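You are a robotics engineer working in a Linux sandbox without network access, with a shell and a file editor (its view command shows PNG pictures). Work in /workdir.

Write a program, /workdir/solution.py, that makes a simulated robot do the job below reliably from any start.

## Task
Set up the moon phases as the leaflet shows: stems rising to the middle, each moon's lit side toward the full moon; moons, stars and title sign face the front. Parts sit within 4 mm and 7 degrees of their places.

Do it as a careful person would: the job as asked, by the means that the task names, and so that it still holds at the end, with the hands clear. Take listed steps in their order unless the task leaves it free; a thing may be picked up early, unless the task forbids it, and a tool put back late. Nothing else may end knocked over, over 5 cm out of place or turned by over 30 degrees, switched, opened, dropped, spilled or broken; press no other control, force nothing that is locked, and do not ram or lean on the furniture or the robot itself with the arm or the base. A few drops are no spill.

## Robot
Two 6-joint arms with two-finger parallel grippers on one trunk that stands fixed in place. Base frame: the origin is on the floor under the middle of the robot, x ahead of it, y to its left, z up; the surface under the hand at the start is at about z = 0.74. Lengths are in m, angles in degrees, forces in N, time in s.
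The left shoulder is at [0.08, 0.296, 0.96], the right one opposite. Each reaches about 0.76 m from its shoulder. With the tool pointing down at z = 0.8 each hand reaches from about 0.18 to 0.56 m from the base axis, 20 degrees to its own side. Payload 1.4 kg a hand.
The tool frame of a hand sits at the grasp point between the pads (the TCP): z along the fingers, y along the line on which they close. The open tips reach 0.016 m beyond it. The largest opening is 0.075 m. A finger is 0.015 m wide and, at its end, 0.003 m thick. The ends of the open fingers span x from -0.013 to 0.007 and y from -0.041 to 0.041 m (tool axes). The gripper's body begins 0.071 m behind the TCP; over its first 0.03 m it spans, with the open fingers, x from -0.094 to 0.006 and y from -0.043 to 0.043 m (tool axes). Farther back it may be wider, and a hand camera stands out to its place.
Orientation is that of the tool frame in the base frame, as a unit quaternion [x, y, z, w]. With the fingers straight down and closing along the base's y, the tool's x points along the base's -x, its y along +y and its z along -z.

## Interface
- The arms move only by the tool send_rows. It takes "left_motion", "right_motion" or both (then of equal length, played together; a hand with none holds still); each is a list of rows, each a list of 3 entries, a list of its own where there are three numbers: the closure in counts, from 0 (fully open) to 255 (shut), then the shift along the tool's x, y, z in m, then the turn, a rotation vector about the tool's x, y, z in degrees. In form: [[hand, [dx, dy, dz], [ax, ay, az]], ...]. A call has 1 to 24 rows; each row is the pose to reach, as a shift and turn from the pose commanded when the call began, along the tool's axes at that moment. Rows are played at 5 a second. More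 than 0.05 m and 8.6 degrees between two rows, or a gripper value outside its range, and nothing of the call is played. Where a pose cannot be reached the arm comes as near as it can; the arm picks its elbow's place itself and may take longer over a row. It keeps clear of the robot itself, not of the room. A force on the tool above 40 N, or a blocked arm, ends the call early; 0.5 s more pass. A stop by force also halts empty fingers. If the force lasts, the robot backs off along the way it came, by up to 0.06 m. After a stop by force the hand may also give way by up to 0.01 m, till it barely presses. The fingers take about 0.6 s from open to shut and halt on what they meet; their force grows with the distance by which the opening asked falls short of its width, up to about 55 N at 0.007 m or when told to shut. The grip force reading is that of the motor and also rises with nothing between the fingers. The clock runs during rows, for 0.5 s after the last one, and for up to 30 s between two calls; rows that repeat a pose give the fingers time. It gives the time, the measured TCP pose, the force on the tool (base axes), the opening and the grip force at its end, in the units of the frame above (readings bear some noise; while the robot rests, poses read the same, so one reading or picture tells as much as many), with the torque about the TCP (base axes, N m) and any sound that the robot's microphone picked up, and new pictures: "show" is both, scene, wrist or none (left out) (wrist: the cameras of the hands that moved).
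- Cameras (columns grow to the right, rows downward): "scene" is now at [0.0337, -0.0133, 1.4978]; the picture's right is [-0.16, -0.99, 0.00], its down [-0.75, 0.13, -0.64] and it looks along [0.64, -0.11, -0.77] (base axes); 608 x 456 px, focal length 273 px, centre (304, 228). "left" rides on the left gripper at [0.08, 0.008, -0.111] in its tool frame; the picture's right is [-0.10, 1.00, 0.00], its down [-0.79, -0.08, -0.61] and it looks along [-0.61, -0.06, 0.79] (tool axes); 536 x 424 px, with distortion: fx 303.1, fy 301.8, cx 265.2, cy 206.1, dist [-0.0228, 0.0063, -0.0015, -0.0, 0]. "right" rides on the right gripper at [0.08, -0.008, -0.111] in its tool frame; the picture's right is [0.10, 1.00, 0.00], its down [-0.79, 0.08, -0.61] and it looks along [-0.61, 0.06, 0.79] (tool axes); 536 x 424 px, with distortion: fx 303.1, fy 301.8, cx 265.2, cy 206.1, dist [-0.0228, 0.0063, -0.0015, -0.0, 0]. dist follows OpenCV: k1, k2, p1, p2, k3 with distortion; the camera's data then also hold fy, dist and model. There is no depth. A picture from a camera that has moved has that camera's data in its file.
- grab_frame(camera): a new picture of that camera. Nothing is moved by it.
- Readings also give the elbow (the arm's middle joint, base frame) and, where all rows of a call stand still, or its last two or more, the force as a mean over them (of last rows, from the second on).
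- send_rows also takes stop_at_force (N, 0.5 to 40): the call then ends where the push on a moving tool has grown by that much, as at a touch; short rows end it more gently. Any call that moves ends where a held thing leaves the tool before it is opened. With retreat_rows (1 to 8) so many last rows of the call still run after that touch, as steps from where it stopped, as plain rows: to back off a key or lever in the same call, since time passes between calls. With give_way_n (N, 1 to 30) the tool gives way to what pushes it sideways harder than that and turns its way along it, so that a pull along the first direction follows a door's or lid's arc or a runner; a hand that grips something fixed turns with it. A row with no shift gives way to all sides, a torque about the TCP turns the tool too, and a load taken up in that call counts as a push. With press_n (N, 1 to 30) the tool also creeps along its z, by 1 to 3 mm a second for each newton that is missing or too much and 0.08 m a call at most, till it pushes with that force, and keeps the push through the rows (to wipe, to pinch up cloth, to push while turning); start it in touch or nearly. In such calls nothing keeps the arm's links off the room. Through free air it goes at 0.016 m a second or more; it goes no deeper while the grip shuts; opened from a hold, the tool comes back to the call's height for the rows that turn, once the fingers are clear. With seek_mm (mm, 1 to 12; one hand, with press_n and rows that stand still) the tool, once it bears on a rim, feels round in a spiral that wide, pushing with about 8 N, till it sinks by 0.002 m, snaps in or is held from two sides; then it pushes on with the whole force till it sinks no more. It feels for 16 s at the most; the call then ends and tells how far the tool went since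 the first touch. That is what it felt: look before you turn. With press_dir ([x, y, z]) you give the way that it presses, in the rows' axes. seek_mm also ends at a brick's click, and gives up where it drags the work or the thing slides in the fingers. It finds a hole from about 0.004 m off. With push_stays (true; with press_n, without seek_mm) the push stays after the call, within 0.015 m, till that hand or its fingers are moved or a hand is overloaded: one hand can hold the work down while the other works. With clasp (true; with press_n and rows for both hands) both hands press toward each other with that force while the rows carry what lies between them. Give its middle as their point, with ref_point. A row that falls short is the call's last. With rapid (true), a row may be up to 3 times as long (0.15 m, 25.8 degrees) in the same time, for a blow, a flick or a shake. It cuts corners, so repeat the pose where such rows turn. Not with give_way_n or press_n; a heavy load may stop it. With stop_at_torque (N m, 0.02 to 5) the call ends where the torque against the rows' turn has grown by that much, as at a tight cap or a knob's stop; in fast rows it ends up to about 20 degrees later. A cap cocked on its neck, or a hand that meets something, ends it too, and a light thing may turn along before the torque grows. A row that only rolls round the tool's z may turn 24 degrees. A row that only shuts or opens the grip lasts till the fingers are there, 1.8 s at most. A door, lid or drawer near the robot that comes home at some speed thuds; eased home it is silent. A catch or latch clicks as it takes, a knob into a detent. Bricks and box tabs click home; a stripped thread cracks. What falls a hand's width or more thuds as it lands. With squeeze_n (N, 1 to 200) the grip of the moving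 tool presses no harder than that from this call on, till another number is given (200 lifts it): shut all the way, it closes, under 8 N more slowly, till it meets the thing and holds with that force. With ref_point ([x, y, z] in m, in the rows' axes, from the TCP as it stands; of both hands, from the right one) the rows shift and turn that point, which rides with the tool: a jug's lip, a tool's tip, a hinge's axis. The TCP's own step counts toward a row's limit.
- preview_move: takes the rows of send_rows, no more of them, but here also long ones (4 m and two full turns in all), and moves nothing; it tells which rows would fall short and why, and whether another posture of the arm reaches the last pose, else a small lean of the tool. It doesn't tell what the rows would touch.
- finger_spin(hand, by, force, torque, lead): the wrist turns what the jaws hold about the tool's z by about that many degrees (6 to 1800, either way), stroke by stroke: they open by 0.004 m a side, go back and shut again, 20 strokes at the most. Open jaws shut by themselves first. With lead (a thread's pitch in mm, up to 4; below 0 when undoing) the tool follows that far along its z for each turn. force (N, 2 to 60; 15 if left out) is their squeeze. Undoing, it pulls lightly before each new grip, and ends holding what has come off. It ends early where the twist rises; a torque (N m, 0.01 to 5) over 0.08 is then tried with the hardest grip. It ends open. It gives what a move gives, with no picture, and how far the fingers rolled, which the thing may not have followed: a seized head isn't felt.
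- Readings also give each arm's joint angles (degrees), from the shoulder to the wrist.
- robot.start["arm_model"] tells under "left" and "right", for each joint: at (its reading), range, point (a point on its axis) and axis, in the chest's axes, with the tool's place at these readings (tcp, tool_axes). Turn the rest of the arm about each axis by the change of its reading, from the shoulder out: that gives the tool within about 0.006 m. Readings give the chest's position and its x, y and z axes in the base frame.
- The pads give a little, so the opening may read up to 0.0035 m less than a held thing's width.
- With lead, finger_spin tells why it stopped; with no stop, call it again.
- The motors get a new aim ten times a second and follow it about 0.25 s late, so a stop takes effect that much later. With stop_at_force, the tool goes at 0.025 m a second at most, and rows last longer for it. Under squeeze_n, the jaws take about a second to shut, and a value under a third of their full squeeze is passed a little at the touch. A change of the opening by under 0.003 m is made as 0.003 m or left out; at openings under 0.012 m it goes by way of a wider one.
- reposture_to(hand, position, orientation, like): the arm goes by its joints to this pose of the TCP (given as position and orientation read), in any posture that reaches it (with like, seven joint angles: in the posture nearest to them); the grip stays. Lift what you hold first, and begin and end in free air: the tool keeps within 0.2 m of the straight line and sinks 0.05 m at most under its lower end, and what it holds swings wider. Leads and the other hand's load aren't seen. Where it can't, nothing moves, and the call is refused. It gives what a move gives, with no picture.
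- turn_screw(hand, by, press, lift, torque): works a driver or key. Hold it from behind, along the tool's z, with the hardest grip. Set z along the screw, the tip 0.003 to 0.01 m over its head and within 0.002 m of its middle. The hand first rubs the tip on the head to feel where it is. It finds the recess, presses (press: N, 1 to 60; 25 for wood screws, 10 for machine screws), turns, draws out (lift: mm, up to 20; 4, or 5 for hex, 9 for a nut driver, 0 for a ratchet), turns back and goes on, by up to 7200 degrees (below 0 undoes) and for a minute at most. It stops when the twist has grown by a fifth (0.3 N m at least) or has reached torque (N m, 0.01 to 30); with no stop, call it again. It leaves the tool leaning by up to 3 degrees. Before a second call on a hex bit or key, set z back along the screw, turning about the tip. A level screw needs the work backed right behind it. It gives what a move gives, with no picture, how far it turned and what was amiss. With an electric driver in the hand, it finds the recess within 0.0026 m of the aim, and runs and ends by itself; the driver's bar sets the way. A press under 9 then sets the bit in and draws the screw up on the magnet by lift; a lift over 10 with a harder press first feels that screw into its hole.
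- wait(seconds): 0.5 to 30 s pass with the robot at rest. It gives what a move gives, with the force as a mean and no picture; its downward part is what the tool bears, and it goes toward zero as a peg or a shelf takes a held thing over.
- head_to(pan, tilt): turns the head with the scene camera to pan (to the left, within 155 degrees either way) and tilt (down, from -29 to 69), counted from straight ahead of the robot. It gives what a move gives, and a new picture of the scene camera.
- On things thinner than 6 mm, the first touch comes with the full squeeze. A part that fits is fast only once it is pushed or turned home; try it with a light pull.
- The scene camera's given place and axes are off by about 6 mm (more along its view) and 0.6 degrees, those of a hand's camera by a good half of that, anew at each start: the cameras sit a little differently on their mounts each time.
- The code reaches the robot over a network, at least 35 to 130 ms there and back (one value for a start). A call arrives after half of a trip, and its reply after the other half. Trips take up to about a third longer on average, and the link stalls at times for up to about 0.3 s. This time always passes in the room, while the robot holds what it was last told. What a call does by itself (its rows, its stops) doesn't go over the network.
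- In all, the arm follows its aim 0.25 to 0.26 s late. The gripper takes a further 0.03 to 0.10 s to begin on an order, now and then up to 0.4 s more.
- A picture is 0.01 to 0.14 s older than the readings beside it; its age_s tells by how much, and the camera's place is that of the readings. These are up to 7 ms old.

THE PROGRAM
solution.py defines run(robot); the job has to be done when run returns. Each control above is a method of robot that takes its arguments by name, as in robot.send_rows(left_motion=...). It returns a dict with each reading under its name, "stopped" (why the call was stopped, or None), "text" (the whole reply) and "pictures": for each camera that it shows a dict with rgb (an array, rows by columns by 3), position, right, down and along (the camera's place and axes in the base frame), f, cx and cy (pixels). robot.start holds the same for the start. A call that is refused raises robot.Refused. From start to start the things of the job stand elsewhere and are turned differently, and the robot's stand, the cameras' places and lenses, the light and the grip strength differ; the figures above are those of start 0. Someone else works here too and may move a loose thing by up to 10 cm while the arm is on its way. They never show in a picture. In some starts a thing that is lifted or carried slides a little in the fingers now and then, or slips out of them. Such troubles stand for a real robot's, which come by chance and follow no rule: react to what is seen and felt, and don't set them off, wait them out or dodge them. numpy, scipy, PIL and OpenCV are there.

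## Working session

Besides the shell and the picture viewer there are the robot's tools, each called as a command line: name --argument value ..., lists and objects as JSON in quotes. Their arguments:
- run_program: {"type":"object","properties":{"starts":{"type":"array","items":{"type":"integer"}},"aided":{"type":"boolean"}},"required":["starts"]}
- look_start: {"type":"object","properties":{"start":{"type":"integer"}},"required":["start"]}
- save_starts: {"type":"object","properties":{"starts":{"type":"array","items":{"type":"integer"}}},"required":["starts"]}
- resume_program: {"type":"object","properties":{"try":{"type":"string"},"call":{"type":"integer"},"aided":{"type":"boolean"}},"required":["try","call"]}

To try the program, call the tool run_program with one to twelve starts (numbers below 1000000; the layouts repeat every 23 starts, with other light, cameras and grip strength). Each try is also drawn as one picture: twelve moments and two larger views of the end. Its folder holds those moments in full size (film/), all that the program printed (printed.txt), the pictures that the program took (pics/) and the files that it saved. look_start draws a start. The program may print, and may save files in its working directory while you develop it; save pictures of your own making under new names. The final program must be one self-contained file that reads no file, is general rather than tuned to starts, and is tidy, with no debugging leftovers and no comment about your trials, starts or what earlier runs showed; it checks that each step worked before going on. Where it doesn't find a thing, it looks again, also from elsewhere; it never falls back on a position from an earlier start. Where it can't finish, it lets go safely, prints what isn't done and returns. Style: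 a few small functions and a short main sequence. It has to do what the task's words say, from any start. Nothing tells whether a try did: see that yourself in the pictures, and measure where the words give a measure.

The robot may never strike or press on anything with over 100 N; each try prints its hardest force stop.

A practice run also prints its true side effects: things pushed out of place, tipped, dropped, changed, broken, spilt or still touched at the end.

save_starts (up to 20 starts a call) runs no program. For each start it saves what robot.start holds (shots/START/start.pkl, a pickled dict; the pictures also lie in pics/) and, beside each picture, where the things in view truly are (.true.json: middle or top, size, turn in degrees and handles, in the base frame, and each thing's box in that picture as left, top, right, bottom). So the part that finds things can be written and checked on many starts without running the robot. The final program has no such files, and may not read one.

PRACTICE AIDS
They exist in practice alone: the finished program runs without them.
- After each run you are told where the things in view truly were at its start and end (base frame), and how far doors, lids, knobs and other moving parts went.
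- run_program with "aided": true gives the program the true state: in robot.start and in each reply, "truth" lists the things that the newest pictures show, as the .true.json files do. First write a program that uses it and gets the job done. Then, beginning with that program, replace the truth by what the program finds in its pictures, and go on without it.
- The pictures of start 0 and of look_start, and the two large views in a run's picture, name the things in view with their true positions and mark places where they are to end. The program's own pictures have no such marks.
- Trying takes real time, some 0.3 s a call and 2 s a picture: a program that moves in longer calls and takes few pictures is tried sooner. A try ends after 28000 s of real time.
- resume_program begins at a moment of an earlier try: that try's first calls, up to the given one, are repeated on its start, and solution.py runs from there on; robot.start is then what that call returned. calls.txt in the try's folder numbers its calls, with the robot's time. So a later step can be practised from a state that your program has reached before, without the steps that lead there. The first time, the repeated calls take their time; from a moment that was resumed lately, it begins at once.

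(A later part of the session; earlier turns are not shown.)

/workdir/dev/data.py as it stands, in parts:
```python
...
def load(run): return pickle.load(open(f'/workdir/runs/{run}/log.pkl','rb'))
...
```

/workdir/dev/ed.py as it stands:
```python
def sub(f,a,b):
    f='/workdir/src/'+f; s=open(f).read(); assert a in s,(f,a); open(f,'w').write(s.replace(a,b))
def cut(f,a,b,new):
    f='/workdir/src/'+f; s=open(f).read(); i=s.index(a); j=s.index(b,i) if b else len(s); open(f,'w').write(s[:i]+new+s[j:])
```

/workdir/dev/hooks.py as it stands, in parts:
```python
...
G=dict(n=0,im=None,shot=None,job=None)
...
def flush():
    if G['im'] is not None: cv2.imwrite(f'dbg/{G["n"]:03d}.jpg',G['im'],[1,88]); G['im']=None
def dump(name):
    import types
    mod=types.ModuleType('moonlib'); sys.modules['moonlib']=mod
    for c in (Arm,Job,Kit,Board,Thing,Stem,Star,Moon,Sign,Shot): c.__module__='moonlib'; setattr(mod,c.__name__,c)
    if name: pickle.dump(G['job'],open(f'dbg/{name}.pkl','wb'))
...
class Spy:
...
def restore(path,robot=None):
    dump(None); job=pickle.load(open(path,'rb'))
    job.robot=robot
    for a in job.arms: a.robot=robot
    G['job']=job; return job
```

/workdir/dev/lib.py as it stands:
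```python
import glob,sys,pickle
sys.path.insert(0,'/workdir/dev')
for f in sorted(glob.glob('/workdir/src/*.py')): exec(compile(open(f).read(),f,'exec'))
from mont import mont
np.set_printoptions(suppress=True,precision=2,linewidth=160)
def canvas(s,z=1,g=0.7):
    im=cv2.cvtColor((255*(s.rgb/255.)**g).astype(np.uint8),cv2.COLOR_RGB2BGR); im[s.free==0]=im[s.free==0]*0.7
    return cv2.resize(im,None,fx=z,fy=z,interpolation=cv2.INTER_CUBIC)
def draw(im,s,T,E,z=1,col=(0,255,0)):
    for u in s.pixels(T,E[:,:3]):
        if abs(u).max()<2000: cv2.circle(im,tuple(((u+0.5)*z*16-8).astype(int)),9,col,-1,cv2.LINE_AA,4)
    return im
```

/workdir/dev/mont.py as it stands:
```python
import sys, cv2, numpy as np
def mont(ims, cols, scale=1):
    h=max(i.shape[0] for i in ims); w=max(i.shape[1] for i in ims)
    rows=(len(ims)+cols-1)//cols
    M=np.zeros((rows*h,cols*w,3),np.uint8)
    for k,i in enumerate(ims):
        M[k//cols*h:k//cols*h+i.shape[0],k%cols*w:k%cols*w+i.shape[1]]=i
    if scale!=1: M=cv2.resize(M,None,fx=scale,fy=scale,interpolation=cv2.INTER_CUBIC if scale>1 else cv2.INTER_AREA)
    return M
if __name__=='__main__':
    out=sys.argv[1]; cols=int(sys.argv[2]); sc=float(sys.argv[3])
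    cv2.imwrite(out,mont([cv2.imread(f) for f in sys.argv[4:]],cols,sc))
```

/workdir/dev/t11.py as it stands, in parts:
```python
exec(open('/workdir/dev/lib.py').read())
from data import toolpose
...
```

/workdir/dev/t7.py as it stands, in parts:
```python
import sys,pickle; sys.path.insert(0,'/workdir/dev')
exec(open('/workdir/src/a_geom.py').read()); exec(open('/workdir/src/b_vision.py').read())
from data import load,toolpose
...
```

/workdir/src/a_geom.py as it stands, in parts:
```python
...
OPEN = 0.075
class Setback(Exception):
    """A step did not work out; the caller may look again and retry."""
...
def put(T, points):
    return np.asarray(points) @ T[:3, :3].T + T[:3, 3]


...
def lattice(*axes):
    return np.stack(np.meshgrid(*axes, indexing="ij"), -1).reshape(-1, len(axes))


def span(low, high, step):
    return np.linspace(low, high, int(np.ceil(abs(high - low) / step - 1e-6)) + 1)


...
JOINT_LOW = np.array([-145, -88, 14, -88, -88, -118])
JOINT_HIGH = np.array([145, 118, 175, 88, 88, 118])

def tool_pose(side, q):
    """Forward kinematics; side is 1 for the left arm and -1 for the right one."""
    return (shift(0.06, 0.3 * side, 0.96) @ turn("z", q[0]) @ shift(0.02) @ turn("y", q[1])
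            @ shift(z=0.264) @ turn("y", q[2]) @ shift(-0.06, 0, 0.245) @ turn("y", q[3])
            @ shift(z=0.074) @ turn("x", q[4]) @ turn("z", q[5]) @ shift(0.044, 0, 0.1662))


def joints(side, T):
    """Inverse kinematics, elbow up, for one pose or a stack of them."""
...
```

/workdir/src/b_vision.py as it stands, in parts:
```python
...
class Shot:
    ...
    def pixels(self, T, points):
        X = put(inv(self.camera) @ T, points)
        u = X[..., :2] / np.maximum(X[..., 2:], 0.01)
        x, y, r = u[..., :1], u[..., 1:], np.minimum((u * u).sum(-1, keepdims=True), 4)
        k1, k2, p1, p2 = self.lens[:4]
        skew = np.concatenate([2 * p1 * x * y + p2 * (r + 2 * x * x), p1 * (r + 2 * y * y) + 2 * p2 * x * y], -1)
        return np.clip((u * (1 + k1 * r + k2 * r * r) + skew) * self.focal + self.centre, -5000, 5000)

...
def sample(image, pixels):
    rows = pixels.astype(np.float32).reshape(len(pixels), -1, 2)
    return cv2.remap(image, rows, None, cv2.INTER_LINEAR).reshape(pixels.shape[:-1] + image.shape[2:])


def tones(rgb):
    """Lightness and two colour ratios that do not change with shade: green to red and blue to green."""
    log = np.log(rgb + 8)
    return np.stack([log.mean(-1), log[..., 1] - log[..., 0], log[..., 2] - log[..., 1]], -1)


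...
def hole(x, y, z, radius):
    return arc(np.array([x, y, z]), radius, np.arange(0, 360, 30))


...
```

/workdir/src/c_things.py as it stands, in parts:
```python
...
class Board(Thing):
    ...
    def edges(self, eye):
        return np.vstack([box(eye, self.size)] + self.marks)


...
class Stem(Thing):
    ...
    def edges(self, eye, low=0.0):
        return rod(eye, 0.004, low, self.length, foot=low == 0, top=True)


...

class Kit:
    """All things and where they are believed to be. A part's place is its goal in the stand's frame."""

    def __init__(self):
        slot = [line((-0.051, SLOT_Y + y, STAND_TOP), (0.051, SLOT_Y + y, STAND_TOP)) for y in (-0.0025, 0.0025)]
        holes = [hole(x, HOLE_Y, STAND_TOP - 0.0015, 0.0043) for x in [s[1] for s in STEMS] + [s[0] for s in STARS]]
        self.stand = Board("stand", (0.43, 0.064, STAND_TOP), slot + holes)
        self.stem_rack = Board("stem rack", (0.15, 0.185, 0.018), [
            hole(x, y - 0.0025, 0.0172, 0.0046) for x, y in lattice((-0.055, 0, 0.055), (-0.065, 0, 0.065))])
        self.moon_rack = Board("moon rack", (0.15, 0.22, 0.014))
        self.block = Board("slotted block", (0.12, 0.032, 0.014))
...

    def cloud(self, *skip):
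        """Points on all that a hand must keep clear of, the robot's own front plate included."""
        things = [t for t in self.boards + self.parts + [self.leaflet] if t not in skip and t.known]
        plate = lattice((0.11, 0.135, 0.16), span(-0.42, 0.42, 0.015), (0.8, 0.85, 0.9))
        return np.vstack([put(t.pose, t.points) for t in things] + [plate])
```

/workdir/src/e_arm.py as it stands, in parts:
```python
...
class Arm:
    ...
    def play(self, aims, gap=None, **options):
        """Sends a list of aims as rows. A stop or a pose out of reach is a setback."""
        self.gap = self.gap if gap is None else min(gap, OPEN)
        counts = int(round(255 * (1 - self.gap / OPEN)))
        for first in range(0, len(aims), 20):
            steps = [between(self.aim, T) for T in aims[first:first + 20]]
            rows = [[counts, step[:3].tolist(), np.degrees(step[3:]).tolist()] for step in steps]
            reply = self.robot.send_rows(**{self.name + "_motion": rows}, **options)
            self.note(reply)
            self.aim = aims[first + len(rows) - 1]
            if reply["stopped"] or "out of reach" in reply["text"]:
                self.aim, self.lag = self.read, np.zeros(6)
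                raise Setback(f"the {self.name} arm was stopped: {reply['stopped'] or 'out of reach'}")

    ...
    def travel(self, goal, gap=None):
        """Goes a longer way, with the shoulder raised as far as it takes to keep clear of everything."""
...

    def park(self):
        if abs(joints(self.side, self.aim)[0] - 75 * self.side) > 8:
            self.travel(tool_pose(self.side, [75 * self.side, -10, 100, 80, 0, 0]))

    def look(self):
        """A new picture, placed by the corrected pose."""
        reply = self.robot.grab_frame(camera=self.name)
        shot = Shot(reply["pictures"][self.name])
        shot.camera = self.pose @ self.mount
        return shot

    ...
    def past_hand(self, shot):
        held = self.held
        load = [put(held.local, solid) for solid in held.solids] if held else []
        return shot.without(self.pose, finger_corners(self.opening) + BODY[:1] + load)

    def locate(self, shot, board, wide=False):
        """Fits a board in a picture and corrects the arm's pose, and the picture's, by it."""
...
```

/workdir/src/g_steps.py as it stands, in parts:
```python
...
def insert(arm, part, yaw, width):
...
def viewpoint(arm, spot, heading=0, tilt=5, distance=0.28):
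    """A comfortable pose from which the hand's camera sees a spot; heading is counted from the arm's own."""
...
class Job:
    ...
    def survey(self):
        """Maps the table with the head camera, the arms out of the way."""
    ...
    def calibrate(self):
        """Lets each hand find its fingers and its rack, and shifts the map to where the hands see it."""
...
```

View /workdir/runs/012_start17/film.png

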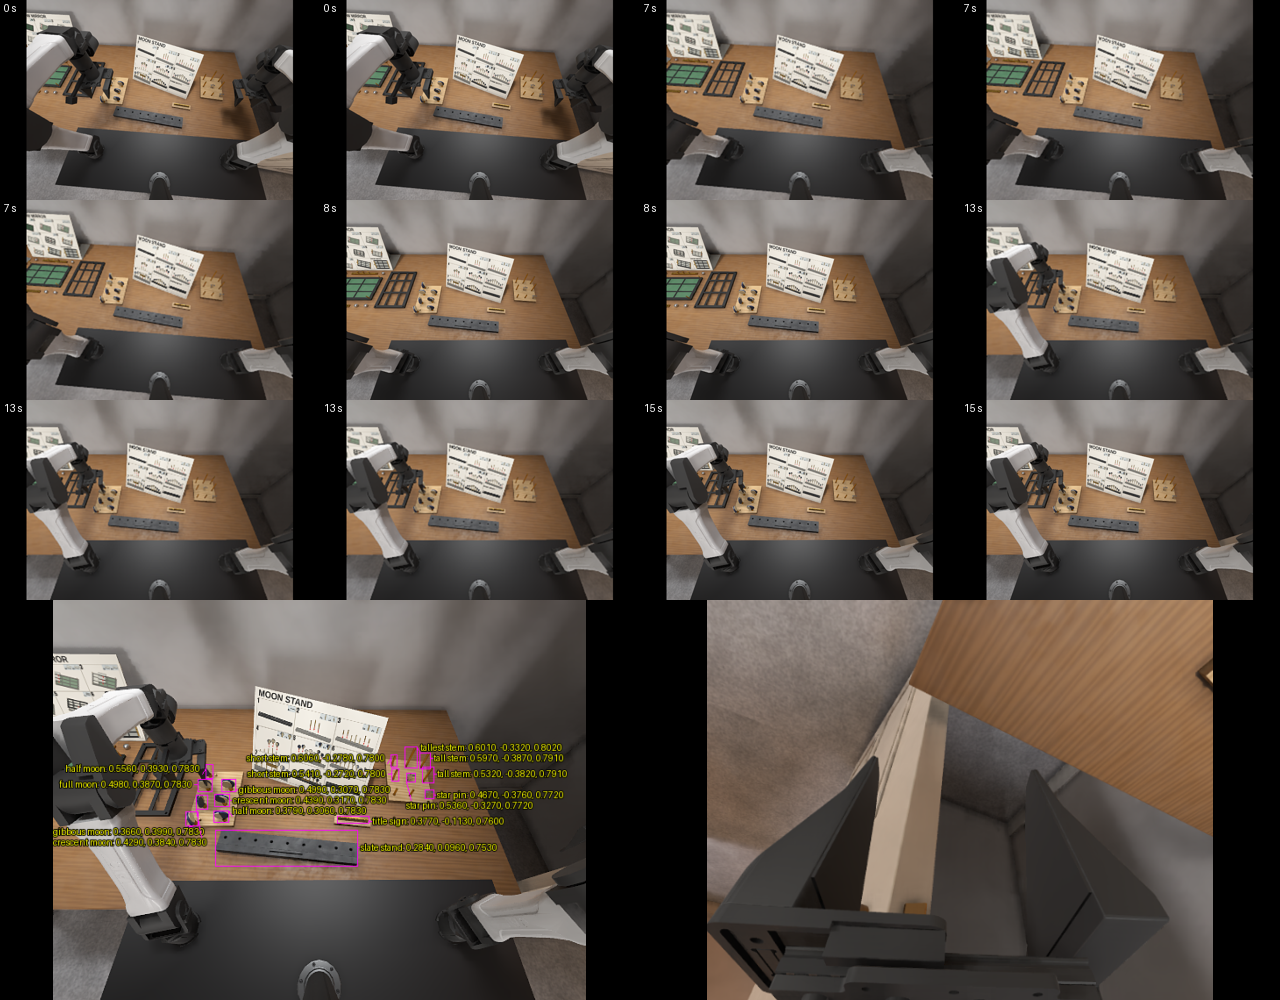

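```bash
cd /workdir; cat > solution.py <<'EOF'
def run(robot):
    for pan,tilt in ((-85,45),(-130,45),(80,45)):
        robot.head_to(pan=pan,tilt=tilt)
EOF
```

```text
(no output)
```

run_program --starts '[17,3,2]' --aided true

```text
start 17: the program ran to its end; ended at 7 s after 3 calls; force stops 0; side effects: none; picture: runs/013_start17/film.png
truly, at the start (base frame, m): slate stand middle [0.284, 0.096, 0.753], turned -96.0 degrees; shortest stem middle [0.472, -0.322, 0.769], turned 85.0 degrees; crescent moon middle [0.439, 0.317, 0.783], turned -90.0 degrees; short stem middle [0.541, -0.272, 0.78], turned 85.0 degrees; half moon middle [0.556, 0.393, 0.783], turned 2.0 degrees; tall stem middle [0.597, -0.387, 0.791], turned 85.0 degrees; gibbous moon middle [0.366, 0.399, 0.783], turned 19.0 degrees; tallest stem middle [0.601, -0.332, 0.802], turned 85.0 degrees; full moon middle [0.498, 0.387, 0.783], turned -90.0 degrees; tall stem middle [0.532, -0.382, 0.791], turned 85.0 degrees; gibbous moon middle [0.499, 0.307, 0.783], turned 90.0 degrees; short stem middle [0.606, -0.278, 0.78], turned 85.0 degrees; half moon middle [0.379, 0.306, 0.783], turned 90.0 degrees; shortest stem middle [0.476, -0.267, 0.769], turned 85.0 degrees; crescent moon middle [0.429, 0.384, 0.783], turned 8.0 degrees; star pin middle [0.467, -0.376, 0.772], turned -95.0 degrees
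truly, at the end (base frame, m): slate stand middle [0.284, 0.096, 0.753], turned -96.0 degrees; shortest stem middle [0.472, -0.322, 0.769], turned 85.0 degrees; crescent moon middle [0.439, 0.317, 0.783], turned -90.0 degrees; short stem middle [0.541, -0.272, 0.78], turned 85.0 degrees; half moon middle [0.556, 0.393, 0.783], turned 2.0 degrees; tall stem middle [0.597, -0.387, 0.791], turned 85.0 degrees; gibbous moon middle [0.366, 0.399, 0.783], turned 19.0 degrees; tallest stem middle [0.601, -0.332, 0.802], turned 85.0 degrees; full moon middle [0.498, 0.387, 0.783], turned -90.0 degrees; tall stem middle [0.532, -0.382, 0.791], turned 85.0 degrees; gibbous moon middle [0.499, 0.307, 0.783], turned 90.0 degrees; short stem middle [0.606, -0.278, 0.78], turned 85.0 degrees; half moon middle [0.379, 0.306, 0.783], turned 90.0 degrees; shortest stem middle [0.476, -0.267, 0.769], turned 85.0 degrees; crescent moon middle [0.429, 0.384, 0.783], turned 8.0 degrees; star pin middle [0.467, -0.376, 0.772], turned -95.0 degrees

start 3: the program ran to its end; ended at 7 s after 3 calls; force stops 0; side effects: none; picture: runs/013_start3/film.png
truly, at the start (base frame, m): slate stand middle [0.558, -0.003, 0.753], turned -78.0 degrees; shortest stem middle [0.542, -0.321, 0.769], turned 61.0 degrees; crescent moon middle [0.391, 0.325, 0.783], turned -113.0 degrees; short stem middle [0.626, -0.305, 0.78], turned 61.0 degrees; half moon middle [0.523, 0.328, 0.783], turned 67.0 degrees; tall stem middle [0.628, -0.433, 0.791], turned 61.0 degrees; gibbous moon middle [0.363, 0.413, 0.783], turned -113.0 degrees; tallest stem middle [0.656, -0.385, 0.802], turned 61.0 degrees; full moon middle [0.474, 0.365, 0.783], turned -113.0 degrees; tall stem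 middle [0.572, -0.401, 0.791], turned 61.0 degrees; gibbous moon middle [0.442, 0.292, 0.783], turned 67.0 degrees; short stem middle [0.683, -0.337, 0.78], turned 61.0 degrees; half moon middle [0.332, 0.339, 0.783], turned 67.0 degrees; shortest stem middle [0.569, -0.273, 0.769], turned 61.0 degrees; crescent moon middle [0.422, 0.398, 0.783], turned -113.0 degrees; star pin middle [0.515, -0.369, 0.772], turned -119.0 degrees
truly, at the end (base frame, m): slate stand middle [0.558, -0.003, 0.753], turned -78.0 degrees; shortest stem middle [0.542, -0.321, 0.769], turned 61.0 degrees; crescent moon middle [0.391, 0.325, 0.783], turned -113.0 degrees; short stem middle [0.626, -0.305, 0.78], turned 61.0 degrees; half moon middle [0.523, 0.328, 0.783], turned 67.0 degrees; tall stem middle [0.628, -0.433, 0.791], turned 61.0 degrees; gibbous moon middle [0.363, 0.413, 0.783], turned -113.0 degrees; tallest stem middle [0.656, -0.385, 0.802], turned 61.0 degrees; full moon middle [0.474, 0.365, 0.783], turned -113.0 degrees; tall stem middle [0.572, -0.401, 0.791], turned 61.0 degrees; gibbous moon middle [0.442, 0.292, 0.783], turned 67.0 degrees; short stem middle [0.683, -0.337, 0.78], turned 61.0 degrees; half moon middle [0.332, 0.339, 0.783], turned 67.0 degrees; shortest stem middle [0.569, -0.273, 0.769], turned 61.0 degrees; crescent moon middle [0.422, 0.398, 0.783], turned -113.0 degrees; star pin middle [0.515, -0.369, 0.772], turned -119.0 degrees

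start 2: the program ran to its end; ended at 7 s after 3 calls; force stops 0; side effects: none; picture: runs/013_start2/film.png
truly, at the start (base frame, m): slate stand middle [0.472, -0.044, 0.753], turned -90.0 degrees; shortest stem middle [0.377, -0.386, 0.769], turned 95.0 degrees; crescent moon middle [0.409, 0.252, 0.783], turned -98.0 degrees; short stem middle [0.436, -0.326, 0.78], turned 95.0 degrees; half moon middle [0.535, 0.29, 0.783], turned 82.0 degrees; tall stem middle [0.511, -0.429, 0.791], turned 95.0 degrees; gibbous moon middle [0.359, 0.329, 0.783], turned -98.0 degrees; tallest stem middle [0.506, -0.374, 0.802], turned 95.0 degrees; full moon middle [0.478, 0.313, 0.783], turned -98.0 degrees; tall stem middle [0.446, -0.435, 0.791], turned 95.0 degrees; gibbous moon middle [0.467, 0.234, 0.783], turned 82.0 degrees; short stem middle [0.501, -0.32, 0.78], turned 95.0 degrees; half moon middle [0.348, 0.25, 0.783], turned 82.0 degrees; shortest stem middle [0.372, -0.332, 0.769], turned 95.0 degrees; crescent moon middle [0.42, 0.331, 0.783], turned -98.0 degrees; star pin middle [0.382, -0.441, 0.772], turned -85.0 degrees
truly, at the end (base frame, m): slate stand middle [0.472, -0.044, 0.753], turned -90.0 degrees; shortest stem middle [0.377, -0.386, 0.769], turned 95.0 degrees; crescent moon middle [0.409, 0.252, 0.783], turned -98.0 degrees; short stem middle [0.436, -0.326, 0.78], turned 95.0 degrees; half moon middle [0.535, 0.29, 0.783], turned 82.0 degrees; tall stem middle [0.511, -0.429, 0.791], turned 95.0 degrees; gibbous moon middle [0.359, 0.329, 0.783], turned -98.0 degrees; tallest stem middle [0.506, -0.374, 0.802], turned 95.0 degrees; full moon middle [0.478, 0.313, 0.783], turned -98.0 degrees; gibbous moon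 middle [0.467, 0.234, 0.783], turned 82.0 degrees; short stem middle [0.501, -0.32, 0.78], turned 95.0 degrees; half moon middle [0.348, 0.25, 0.783], turned 82.0 degrees; shortest stem middle [0.372, -0.332, 0.769], turned 95.0 degrees; crescent moon middle [0.42, 0.331, 0.783], turned -98.0 degrees; star pin middle [0.441, -0.38, 0.772], turned -85.0 degrees; title sign middle [0.35, -0.09, 0.76], turned -66.0 degrees
```

```bash
cd /workdir; python dev/mont.py v/a.png 3 0.85 runs/013_start17/pics/00[123]_scene.png runs/013_start3/pics/00[123]_scene.png runs/013_start2/pics/00[123]_scene.png; grep -l door runs/013*/pics/*.json | head; python - <<'EOF'
import pickle
for s in range(23):
    o=pickle.load(open(f'/workdir/shots/{s}/start.pkl','rb')); print(s,[round(x,2) for x in o['right_position']],[round(x) for x in o['right_joint angles']],[round(x,2) for x in o['left_position']])
EOF
```

```text
0 [0.28, -0.43, 0.96] [-25, 5, 0, 103, 71, 91, -25] [0.32, 0.23, 1.0]
1 [0.3, -0.41, 0.96] [-22, 7, 0, 102, 72, 91, -22] [0.22, 0.5, 1.02]
2 [0.31, -0.12, 0.96] [32, 17, 0, 89, 74, 90, 32] [0.3, 0.15, 1.01]
3 [0.29, -0.42, 1.0] [-22, 6, 0, 93, 80, 91, -22] [0.32, 0.23, 1.01]
4 [0.31, -0.38, 0.96] [-16, 7, 0, 102, 71, 91, -15] [0.19, 0.53, 0.99]
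5 [0.3, -0.41, 0.99] [-20, 6, 0, 97, 77, 91, -20] [0.31, 0.25, 0.96]
6 [0.3, -0.4, 0.96] [-20, 6, 0, 102, 71, 90, -20] [0.21, 0.51, 1.02]
7 [0.3, -0.41, 0.96] [-21, 6, 0, 102, 71, 91, -21] [0.32, 0.23, 0.96]
8 [0.27, -0.44, 0.96] [-29, 5, 0, 104, 71, 91, -29] [0.3, 0.15, 1.02]
9 [0.3, -0.39, 0.96] [-16, 6, 0, 102, 72, 91, -16] [0.31, 0.25, 1.03]
10 [0.28, -0.44, 0.96] [-27, 6, 0, 102, 72, 91, -26] [0.24, 0.49, 1.03]
11 [0.27, -0.45, 0.96] [-29, 6, 0, 103, 72, 91, -29] [0.25, 0.48, 0.96]
12 [0.29, -0.43, 0.96] [-25, 6, 0, 102, 72, 91, -25] [0.31, 0.24, 0.96]
13 [0.3, -0.41, 0.96] [-21, 6, 0, 102, 71, 91, -21] [0.32, 0.23, 1.01]
14 [0.31, -0.38, 0.96] [-16, 7, 0, 102, 72, 91, -16] [0.31, 0.31, 1.0]
15 [0.28, -0.43, 0.99] [-26, 5, 0, 96, 78, 91, -26] [0.24, 0.49, 0.96]
16 [0.29, -0.41, 1.01] [-22, 6, 0, 92, 82, 91, -22] [0.32, 0.28, 1.01]
17 [0.3, -0.38, 0.96] [-15, 6, 0, 102, 72, 91, -15] [0.27, 0.29, 1.02]
18 [0.3, -0.39, 0.96] [-17, 7, 0, 102, 72, 91, -16] [0.2, 0.52, 0.96]
19 [0.28, -0.44, 1.02] [-28, 6, 0, 90, 84, 91, -28] [0.24, 0.48, 0.96]
20 [0.31, -0.39, 0.96] [-16, 7, 0, 102, 72, 90, -16] [0.2, 0.52, 0.97]
21 [0.29, -0.43, 1.0] [-25, 5, 0, 94, 80, 91, -25] [0.24, 0.5, 0.96]
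22 [0.3, -0.4, 0.96] [-18, 6, 0, 102, 72, 91, -18] [0.28, 0.28, 1.03]
```

View /workdir/v/a.png

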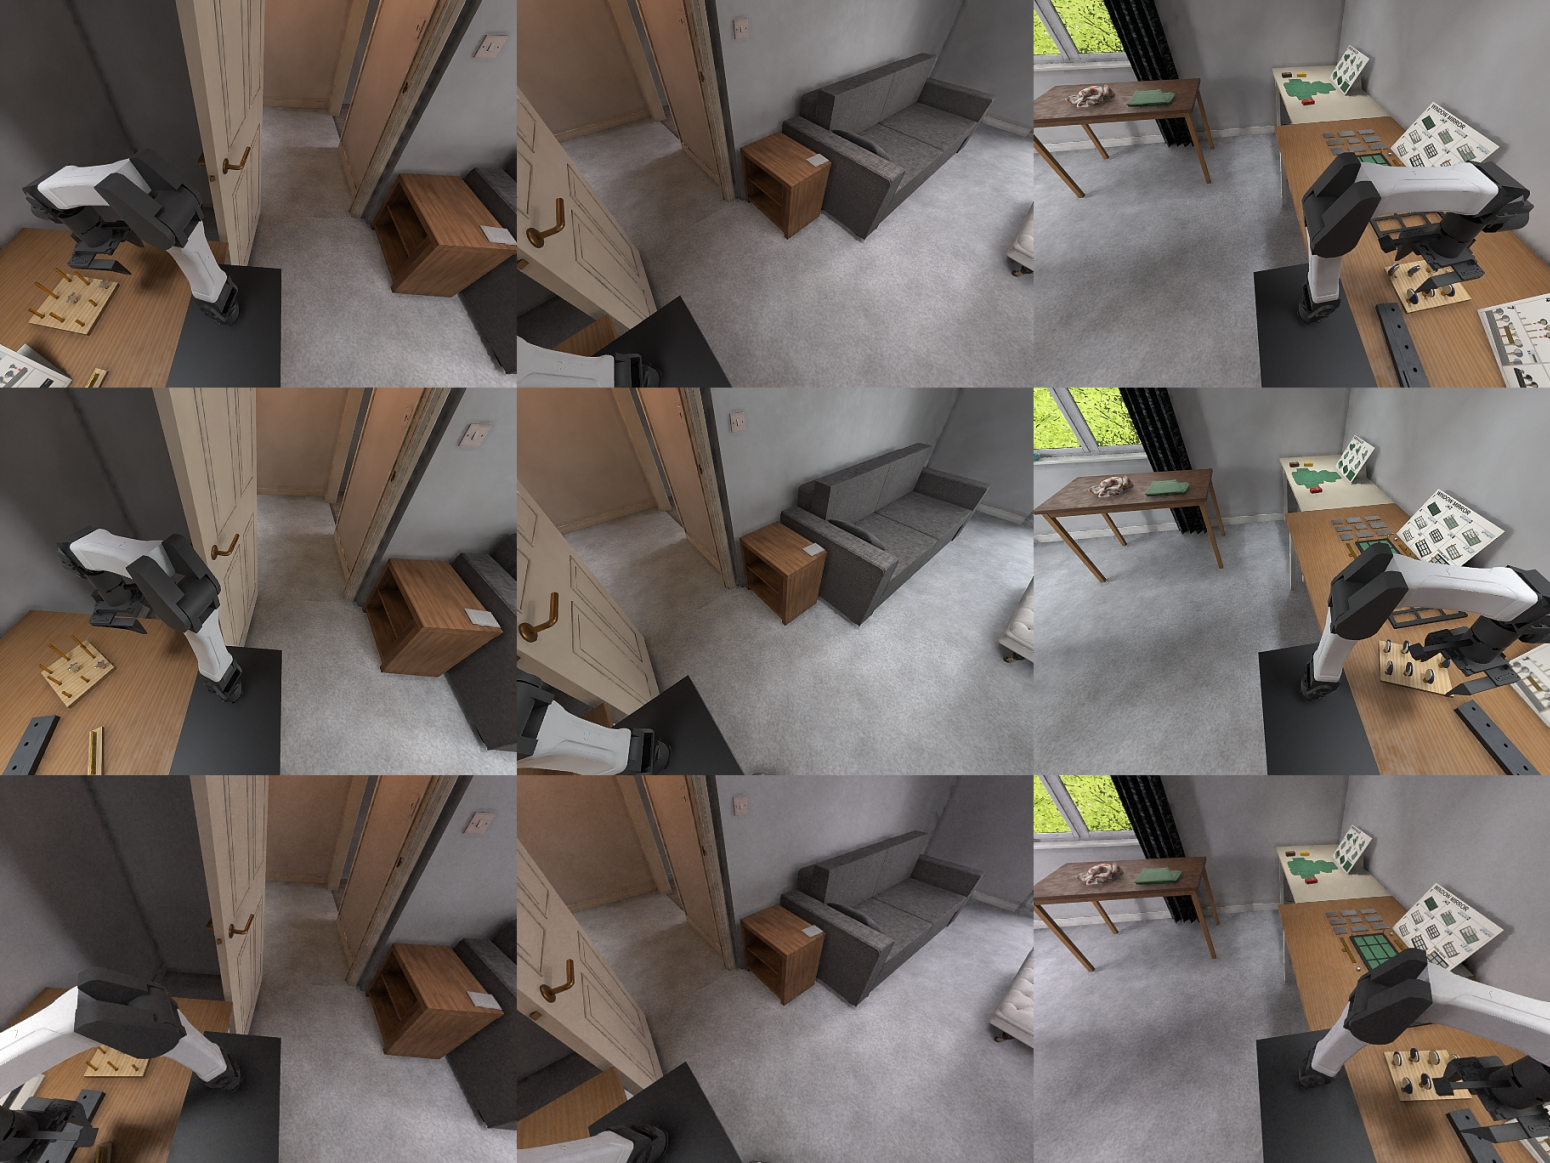

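```bash
cd /workdir; cat > /tmp/e.py <<'EOF'
import sys; sys.path.insert(0,'/workdir/dev')
from ed import *
cut('c_things.py','    def cloud(self',None,'''    def cloud(self, *skip):
        """Points on all that a hand must keep clear of."""
        things = [t for t in self.boards + self.parts + [self.leaflet] if t not in skip and t.known]
        return np.vstack([put(t.pose, t.points) for t in things] + FIXTURES)
''')
sub('c_things.py','''

class Kit:''','''# The robot's own plate and shoulders, and the room's door beside the table.
FIXTURES = [lattice((0.11, 0.135, 0.16), span(-0.42, 0.42, 0.015), (0.8, 0.85, 0.9)),
            *[hole(0.06, y, z, 0.07)[:, :3] for y in (-0.3, 0.3) for z in span(0.92, 1.1, 0.03)],
            lattice(span(0.0, 0.24, 0.03), [-0.53], span(0.75, 1.3, 0.03))]


class Kit:''')
cut('e_arm.py','    def park','    def look','''    def park(self):
        """Raises the hand out of the head camera's view and out of the other arm's way."""
        rest = np.array([22 * self.side, -15, 95, 80, 0, 0])
        if abs(joints(self.side, self.pose) - rest).max() > 6:
            self.travel(tool_pose(self.side, rest))

''')
sub('a_geom.py','[145, 118, 175, 88, 88, 118]','[145, 118, 165, 88, 88, 118]')
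sub('e_arm.py','''raise Setback(f"the {self.name} arm was stopped: {reply['stopped'] or 'out of reach'}")''','''raise Setback(f"the {self.name} arm was stopped: {reply['stopped'] or reply['text'][:300]}")''')
EOF
python /tmp/e.py
cat > solution.py <<'EOF'
exec(open('/workdir/dev/lib.py').read()); exec(open('/workdir/dev/hooks.py').read())
def run(robot):
    job=G['job']=Job(Spy(robot)); kit=job.kit
    try:
        job.survey(); job.calibrate()
        arm, rack, views = job.arms[0], kit.moon_rack, []
        for heading,tilt in ((-45,20), (0,30), (45,20)):
            arm.travel(viewpoint(arm, put(rack.pose, [0, 0, 0.035]), heading, tilt), OPEN)
            shot = arm.look()
            arm.locate(shot, rack)
            views.append(arm.past_hand(shot))
        job.views=views
    except Setback as e: print(e)
    finally: flush(); dump('end')
EOF
```

```text
(no output)
```

run_program --starts '[7,9,16,17]' --aided true

```text
start 7: the program ran to its end; ended at 23 s after 15 calls; force stops 0; side effects: none; picture: runs/014_start7/film.png
truly, at the start (base frame, m): slate stand middle [0.404, 0.044, 0.753], turned -21.0 degrees; shortest stem middle [0.473, -0.42, 0.769], turned 111.0 degrees; crescent moon middle [0.323, 0.264, 0.783], turned -82.0 degrees; short stem middle [0.514, -0.346, 0.78], turned 111.0 degrees; half moon middle [0.434, 0.336, 0.783], turned 98.0 degrees; tall stem middle [0.614, -0.426, 0.791], turned 111.0 degrees; gibbous moon middle [0.24, 0.314, 0.783], turned -23.0 degrees; tallest stem middle [0.595, -0.375, 0.802], turned 111.0 degrees; full moon middle [0.372, 0.342, 0.783], turned -82.0 degrees; tall stem middle [0.553, -0.449, 0.791], turned 111.0 degrees; gibbous moon middle [0.384, 0.263, 0.783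], turned 98.0 degrees; short stem middle [0.575, -0.323, 0.78], turned 111.0 degrees; half moon middle [0.265, 0.245, 0.783], turned 98.0 degrees; shortest stem middle [0.454, -0.369, 0.769], turned 111.0 degrees; crescent moon middle [0.311, 0.343, 0.783], turned -82.0 degrees; star pin middle [0.492, -0.472, 0.772], turned -69.0 degrees
truly, at the end (base frame, m): slate stand middle [0.404, 0.044, 0.753], turned -21.0 degrees; shortest stem middle [0.473, -0.42, 0.769], turned 111.0 degrees; crescent moon middle [0.323, 0.264, 0.783], turned -82.0 degrees; short stem middle [0.514, -0.346, 0.78], turned 111.0 degrees; half moon middle [0.434, 0.336, 0.783], turned 98.0 degrees; tall stem middle [0.614, -0.426, 0.791], turned 111.0 degrees; gibbous moon middle [0.24, 0.314, 0.783], turned -23.0 degrees; tallest stem middle [0.595, -0.375, 0.802], turned 111.0 degrees; full moon middle [0.372, 0.342, 0.783], turned -82.0 degrees; tall stem middle [0.553, -0.449, 0.791], turned 111.0 degrees; gibbous moon middle [0.384, 0.263, 0.783], turned 98.0 degrees; short stem middle [0.575, -0.323, 0.78], turned 111.0 degrees; half moon middle [0.265, 0.245, 0.783], turned 98.0 degrees; shortest stem middle [0.454, -0.369, 0.769], turned 111.0 degrees; crescent moon middle [0.311, 0.343, 0.783], turned -82.0 degrees; star pin middle [0.492, -0.472, 0.772], turned -69.0 degrees
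True
  [2] l moon rack q 0.79 [-5.2  1.6 -0.  -0.1 -1.  -1.1]
True
  [4] r stem rack q 0.81 [-16.2  -0.    1.9   0.3  -0.3  -2.6]
  [5] l moon rack q 0.72 [-4.2 -1.9  0.5 -0.4  0.3  0.3]
  [6] l moon rack q 0.81 [-0.6  0.1 -0.1  0.2 -0.8 -0.6]
  [7] l moon rack q 0.68 [ 4.3 -0.7 -0.2 -0.4  0.1  0. ]

start 9: the program ran to its end; ended at 23 s after 15 calls; force stops 0; side effects: none; picture: runs/014_start9/film.png
truly, at the start (base frame, m): slate stand middle [0.338, 0.187, 0.753], turned -75.0 degrees; shortest stem middle [0.409, -0.365, 0.769], turned 118.0 degrees; crescent moon middle [0.551, 0.273, 0.783], turned 176.0 degrees; short stem middle [0.44, -0.286, 0.78], turned 118.0 degrees; half moon middle [0.655, 0.346, 0.783], turned 91.0 degrees; tall stem middle [0.55, -0.351, 0.791], turned 118.0 degrees; gibbous moon middle [0.475, 0.358, 0.783], turned -89.0 degrees; tallest stem middle [0.523, -0.303, 0.802], turned 118.0 degrees; full moon middle [0.595, 0.36, 0.783], turned -89.0 degrees; tall stem middle [0.492, -0.382, 0.791], turned 118.0 degrees; gibbous moon middle [0.606, 0.288, 0.783], turned 124.0 degrees; short stem middle [0.497, -0.255, 0.78], turned 118.0 degrees; half moon middle [0.476, 0.278, 0.783], turned 91.0 degrees; shortest stem middle [0.383, -0.317, 0.769], turned 118.0 degrees; crescent moon middle [0.54, 0.351, 0.783], turned 108.0 degrees; star pin middle [0.435, -0.413, 0.772], turned -62.0 degrees
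truly, at the end (base frame, m): slate stand middle [0.338, 0.187, 0.753], turned -75.0 degrees; shortest stem middle [0.409, -0.365, 0.769], turned 118.0 degrees; crescent moon middle [0.551, 0.273, 0.783], turned 176.0 degrees; short stem middle [0.44, -0.286, 0.78], turned 118.0 degrees; half moon middle [0.655, 0.346, 0.783], turned 91.0 degrees; tall stem middle [0.55, -0.351, 0.791], turned 118.0 degrees; gibbous moon middle [0.475, 0.358, 0.783], turned -89.0 degrees; tallest stem middle [0.523, -0.303, 0.802], turned 118.0 degrees; full moon middle [0.595, 0.36, 0.783], turned -89.0 degrees; tall stem middle [0.492, -0.382, 0.791], turned 118.0 degrees; gibbous moon middle [0.606, 0.288, 0.783], turned 124.0 degrees; short stem middle [0.497, -0.255, 0.78], turned 118.0 degrees; half moon middle [0.476, 0.278, 0.783], turned 91.0 degrees; shortest stem middle [0.383, -0.317, 0.769], turned 118.0 degrees; crescent moon middle [0.54, 0.351, 0.783], turned 108.0 degrees; star pin middle [0.435, -0.413, 0.772], turned -62.0 degrees
True
  [2] l moon rack q 0.91 [-7.4  2.8  0.1  0.6  0.3 -0.8]
True
  [4] r stem rack q 0.80 [-2.9  0.9  1.6 -1.6 -0.6  0.1]
  [5] l moon rack q 0.78 [-0.3 -2.7 -1.6 -0.1  0.1  0.2]
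  [6] l moon rack q 0.71 [-0.5  1.9  1.4  0.1  0.1 -0.2]
  [7] l moon rack q 0.78 [ 0.7  0.3  0.1  0.1 -0.2  0.1]

start 16: the program ran to its end; ended at 24 s after 15 calls; force stops 0; side effects: none; picture: runs/014_start16/film.png
truly, at the start (base frame, m): slate stand middle [0.336, 0.068, 0.753], turned 84.0 degrees; shortest stem middle [0.514, -0.356, 0.769], turned 89.0 degrees; crescent moon middle [0.546, 0.237, 0.783], turned -57.0 degrees; short stem middle [0.579, -0.302, 0.78], turned 89.0 degrees; half moon middle [0.616, 0.348, 0.783], turned 123.0 degrees; tall stem middle [0.643, -0.412, 0.791], turned 89.0 degrees; gibbous moon middle [0.437, 0.27, 0.783], turned 23.0 degrees; tallest stem middle [0.644, -0.357, 0.802], turned 89.0 degrees; full moon middle [0.558, 0.328, 0.783], turned -57.0 degrees; tall stem middle [0.578, -0.412, 0.791], turned 89.0 degrees; gibbous moon middle [0.601, 0.261, 0.783], turned 123.0 degrees; short stem middle [0.644, -0.302, 0.78], turned 89.0 degrees; half moon middle [0.501, 0.196, 0.783], turned 123.0 degrees; shortest stem middle [0.514, -0.301, 0.769], turned 89.0 degrees; crescent moon middle [0.502, 0.304, 0.783], turned -57.0 degrees; star pin middle [0.513, -0.411, 0.772], turned -91.0 degrees
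truly, at the end (base frame, m): slate stand middle [0.336, 0.068, 0.753], turned 84.0 degrees; shortest stem middle [0.514, -0.356, 0.769], turned 89.0 degrees; crescent moon middle [0.546, 0.237, 0.783], turned -57.0 degrees; short stem middle [0.579, -0.302, 0.78], turned 89.0 degrees; half moon middle [0.616, 0.348, 0.783], turned 123.0 degrees; tall stem middle [0.643, -0.412, 0.791], turned 89.0 degrees; gibbous moon middle [0.437, 0.27, 0.783], turned 23.0 degrees; tallest stem middle [0.644, -0.357, 0.802], turned 89.0 degrees; full moon middle [0.558, 0.328, 0.783], turned -57.0 degrees; tall stem middle [0.578, -0.412, 0.791], turned 89.0 degrees; gibbous moon middle [0.601, 0.261, 0.783], turned 123.0 degrees; short stem middle [0.644, -0.302, 0.78], turned 89.0 degrees; half moon middle [0.501, 0.196, 0.783], turned 123.0 degrees; shortest stem middle [0.514, -0.301, 0.769], turned 89.0 degrees; crescent moon middle [0.502, 0.304, 0.783], turned -57.0 degrees; star pin middle [0.513, -0.411, 0.772], turned -91.0 degrees
True
  [2] l moon rack q 0.93 [18.5 -4.6 -1.3  0.5  2.4 -3.7]
True
  [4] r stem rack q 0.83 [ 16.  -10.1  -1.7   0.4   3.6   1.2]
  [5] l moon rack q 0.65 [ 0.2 -3.1 -0.8  0.2 -0.   0.2]
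  [6] l moon rack q 0.78 [ 0.4  2.2 -0.1 -0.1  0.3 -0.1]
  [7] l moon rack q 0.70 [ 0.2  3.3  1.6  0.8  0.2 -0.4]

start 17: the program ran to its end; ended at 23 s after 15 calls; force stops 0; side effects: none; picture: runs/014_start17/film.png
truly, at the start (base frame, m): slate stand middle [0.284, 0.096, 0.753], turned -96.0 degrees; shortest stem middle [0.472, -0.322, 0.769], turned 85.0 degrees; crescent moon middle [0.439, 0.317, 0.783], turned -90.0 degrees; short stem middle [0.541, -0.272, 0.78], turned 85.0 degrees; half moon middle [0.556, 0.393, 0.783], turned 2.0 degrees; tall stem middle [0.597, -0.387, 0.791], turned 85.0 degrees; gibbous moon middle [0.366, 0.399, 0.783], turned 19.0 degrees; tallest stem middle [0.601, -0.332, 0.802], turned 85.0 degrees; full moon middle [0.498, 0.387, 0.783], turned -90.0 degrees; tall stem middle [0.532, -0.382, 0.791], turned 85.0 degrees; gibbous moon middle [0.499, 0.307, 0.783], turned 90.0 degrees; short stem middle [0.606, -0.278, 0.78], turned 85.0 degrees; half moon middle [0.379, 0.306, 0.783], turned 90.0 degrees; shortest stem middle [0.476, -0.267, 0.769], turned 85.0 degrees; crescent moon middle [0.429, 0.384, 0.783], turned 8.0 degrees; star pin middle [0.467, -0.376, 0.772], turned -95.0 degrees
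truly, at the end (base frame, m): slate stand middle [0.284, 0.096, 0.753], turned -96.0 degrees; shortest stem middle [0.472, -0.322, 0.769], turned 85.0 degrees; crescent moon middle [0.439, 0.317, 0.783], turned -90.0 degrees; short stem middle [0.541, -0.272, 0.78], turned 85.0 degrees; half moon middle [0.556, 0.393, 0.783], turned 2.0 degrees; tall stem middle [0.597, -0.387, 0.791], turned 85.0 degrees; gibbous moon middle [0.366, 0.399, 0.783], turned 19.0 degrees; tallest stem middle [0.601, -0.332, 0.802], turned 85.0 degrees; full moon middle [0.498, 0.387, 0.783], turned -90.0 degrees; tall stem middle [0.532, -0.382, 0.791], turned 85.0 degrees; gibbous moon middle [0.499, 0.307, 0.783], turned 90.0 degrees; short stem middle [0.606, -0.278, 0.78], turned 85.0 degrees; half moon middle [0.379, 0.306, 0.783], turned 90.0 degrees; shortest stem middle [0.476, -0.267, 0.769], turned 85.0 degrees; crescent moon middle [0.429, 0.384, 0.783], turned 8.0 degrees; star pin middle [0.467, -0.376, 0.772], turned -95.0 degrees
True
  [2] l moon rack q 0.86 [-10.8   9.7   0.8   0.6   0.   -3.6]
True
  [4] r stem rack q 0.82 [-10.4   7.5  -1.3   1.1   3.5  -0.6]
  [5] l moon rack q 0.69 [-0.5 -1.4 -1.4  0.3 -0.3  0.2]
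  [6] l moon rack q 0.68 [ 0.8  1.9  1.4 -0.2  0.4 -0.2]
  [7] l moon rack q 0.66 [ 0.4 -0.5  0.9 -0.2 -0.   0.1]
```

```bash
cd /tmp; cat > /tmp/t.py <<'EOF'
exec(open('/workdir/dev/lib.py').read()); exec(open('/workdir/dev/hooks.py').read())
ims=[]
for r in ('012_start5','014_start7','014_start9','014_start17'):
    job=restore(f'/workdir/runs/{r}/dbg/end.pkl'); kit=job.kit
    for s in job.views:
        im=canvas(s,2,0.8); draw(im,s,kit.moon_rack.pose,kit.moon_rack.edges(s.eye(kit.moon_rack.pose)),2)
        ims.append(cv2.rotate(im[:600,130:930],cv2.ROTATE_180))
cv2.imwrite('/workdir/v/a.png',mont(ims,3,0.7))
EOF
python /tmp/t.py
```

```text
(no output)
```

View /workdir/v/a.png

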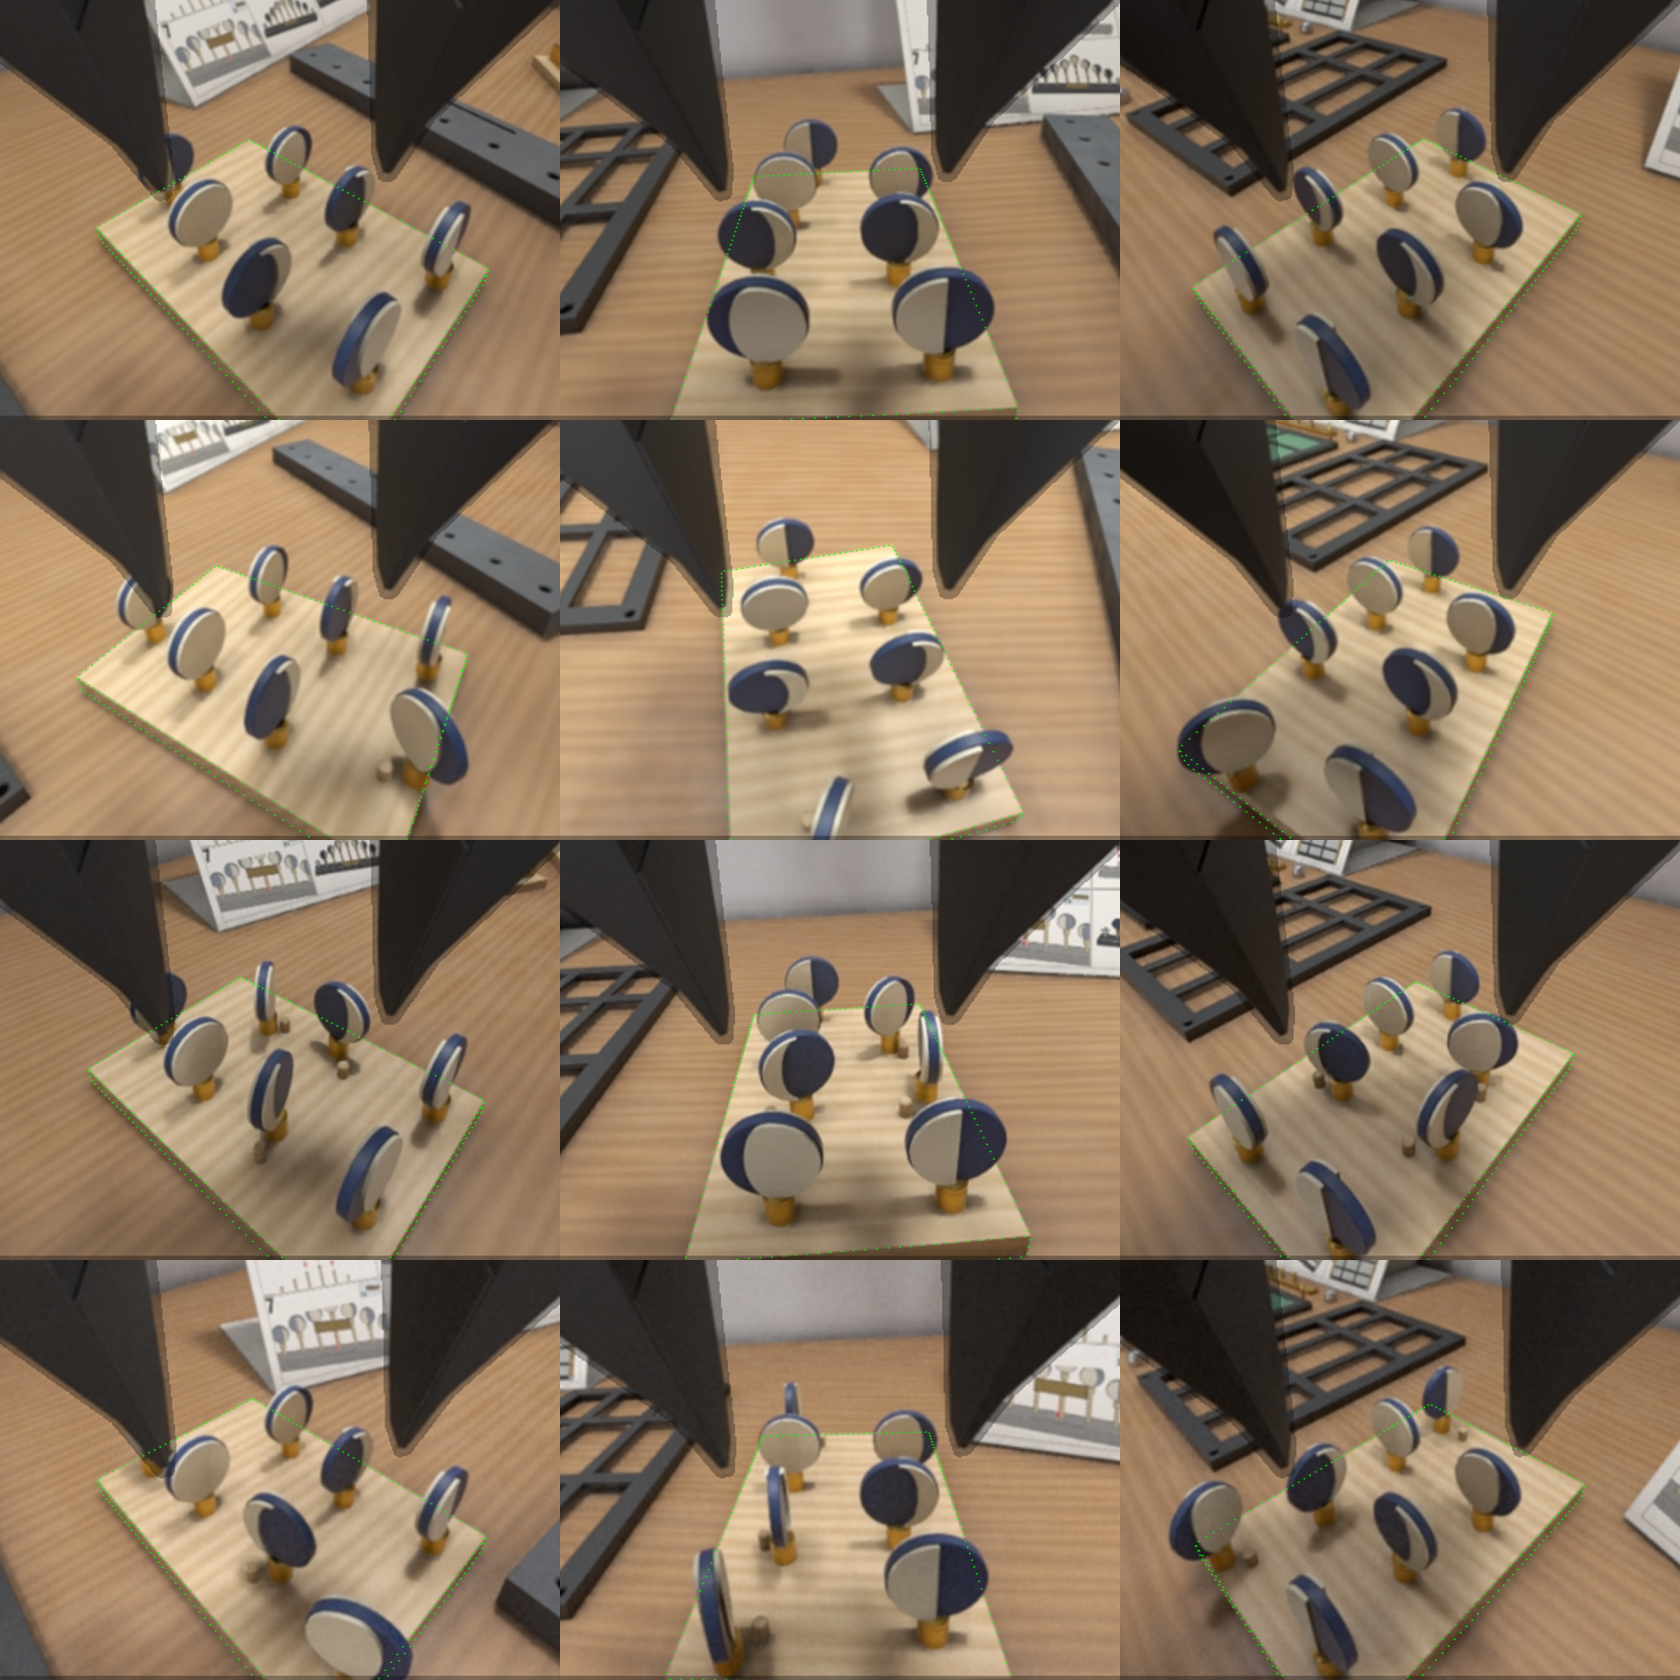

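```bash
cd /tmp; cat > /tmp/t.py <<'EOF'
exec(open('/workdir/dev/lib.py').read()); exec(open('/workdir/dev/hooks.py').read())
ims=[]
for r,v in (('012_start5',0),('014_start7',1),('014_start9',2),('014_start17',1),('014_start16',0),('012_start13',1)):
    job=restore(f'/workdir/runs/{r}/dbg/end.pkl'); kit=job.kit; s=job.views[v]; rack=kit.moon_rack
    tone=tones(s.rgb); px=s.pixels(rack.pose,rack.points)[:,None]; wood=np.median(sample(tone,px)[sample(s.free,px)>0],0); print(wood)
    t=(tone-wood)[:300,65:465][::-1,::-1]
    for a,lo,hi in ((t[...,0],-1.6,0.4),(t[...,1]+t[...,2],-0.4,0.8)):
        ims.append(cv2.applyColorMap((np.clip((a-lo)/(hi-lo),0,1)*255).astype(np.uint8),cv2.COLORMAP_TURBO))
bar=cv2.applyColorMap(np.tile(np.linspace(0,255,1600).astype(np.uint8),(20,1)),cv2.COLORMAP_TURBO)
for k in range(13): cv2.putText(bar,'%.1f'%(-0.4+0.1*k),(int(k*1600/12)-10,14),0,0.45,(255,255,255),1)
cv2.imwrite('/workdir/v/a.png',np.vstack([mont(ims,4,1),bar]))
EOF
python /tmp/t.py
```

```text
[ 4.92 -0.16 -0.27]
[ 5.05 -0.14 -0.25]
[ 4.72 -0.16 -0.24]
[ 4.87 -0.16 -0.25]
[ 5.12 -0.15 -0.28]
[ 4.68 -0.18 -0.3 ]
```

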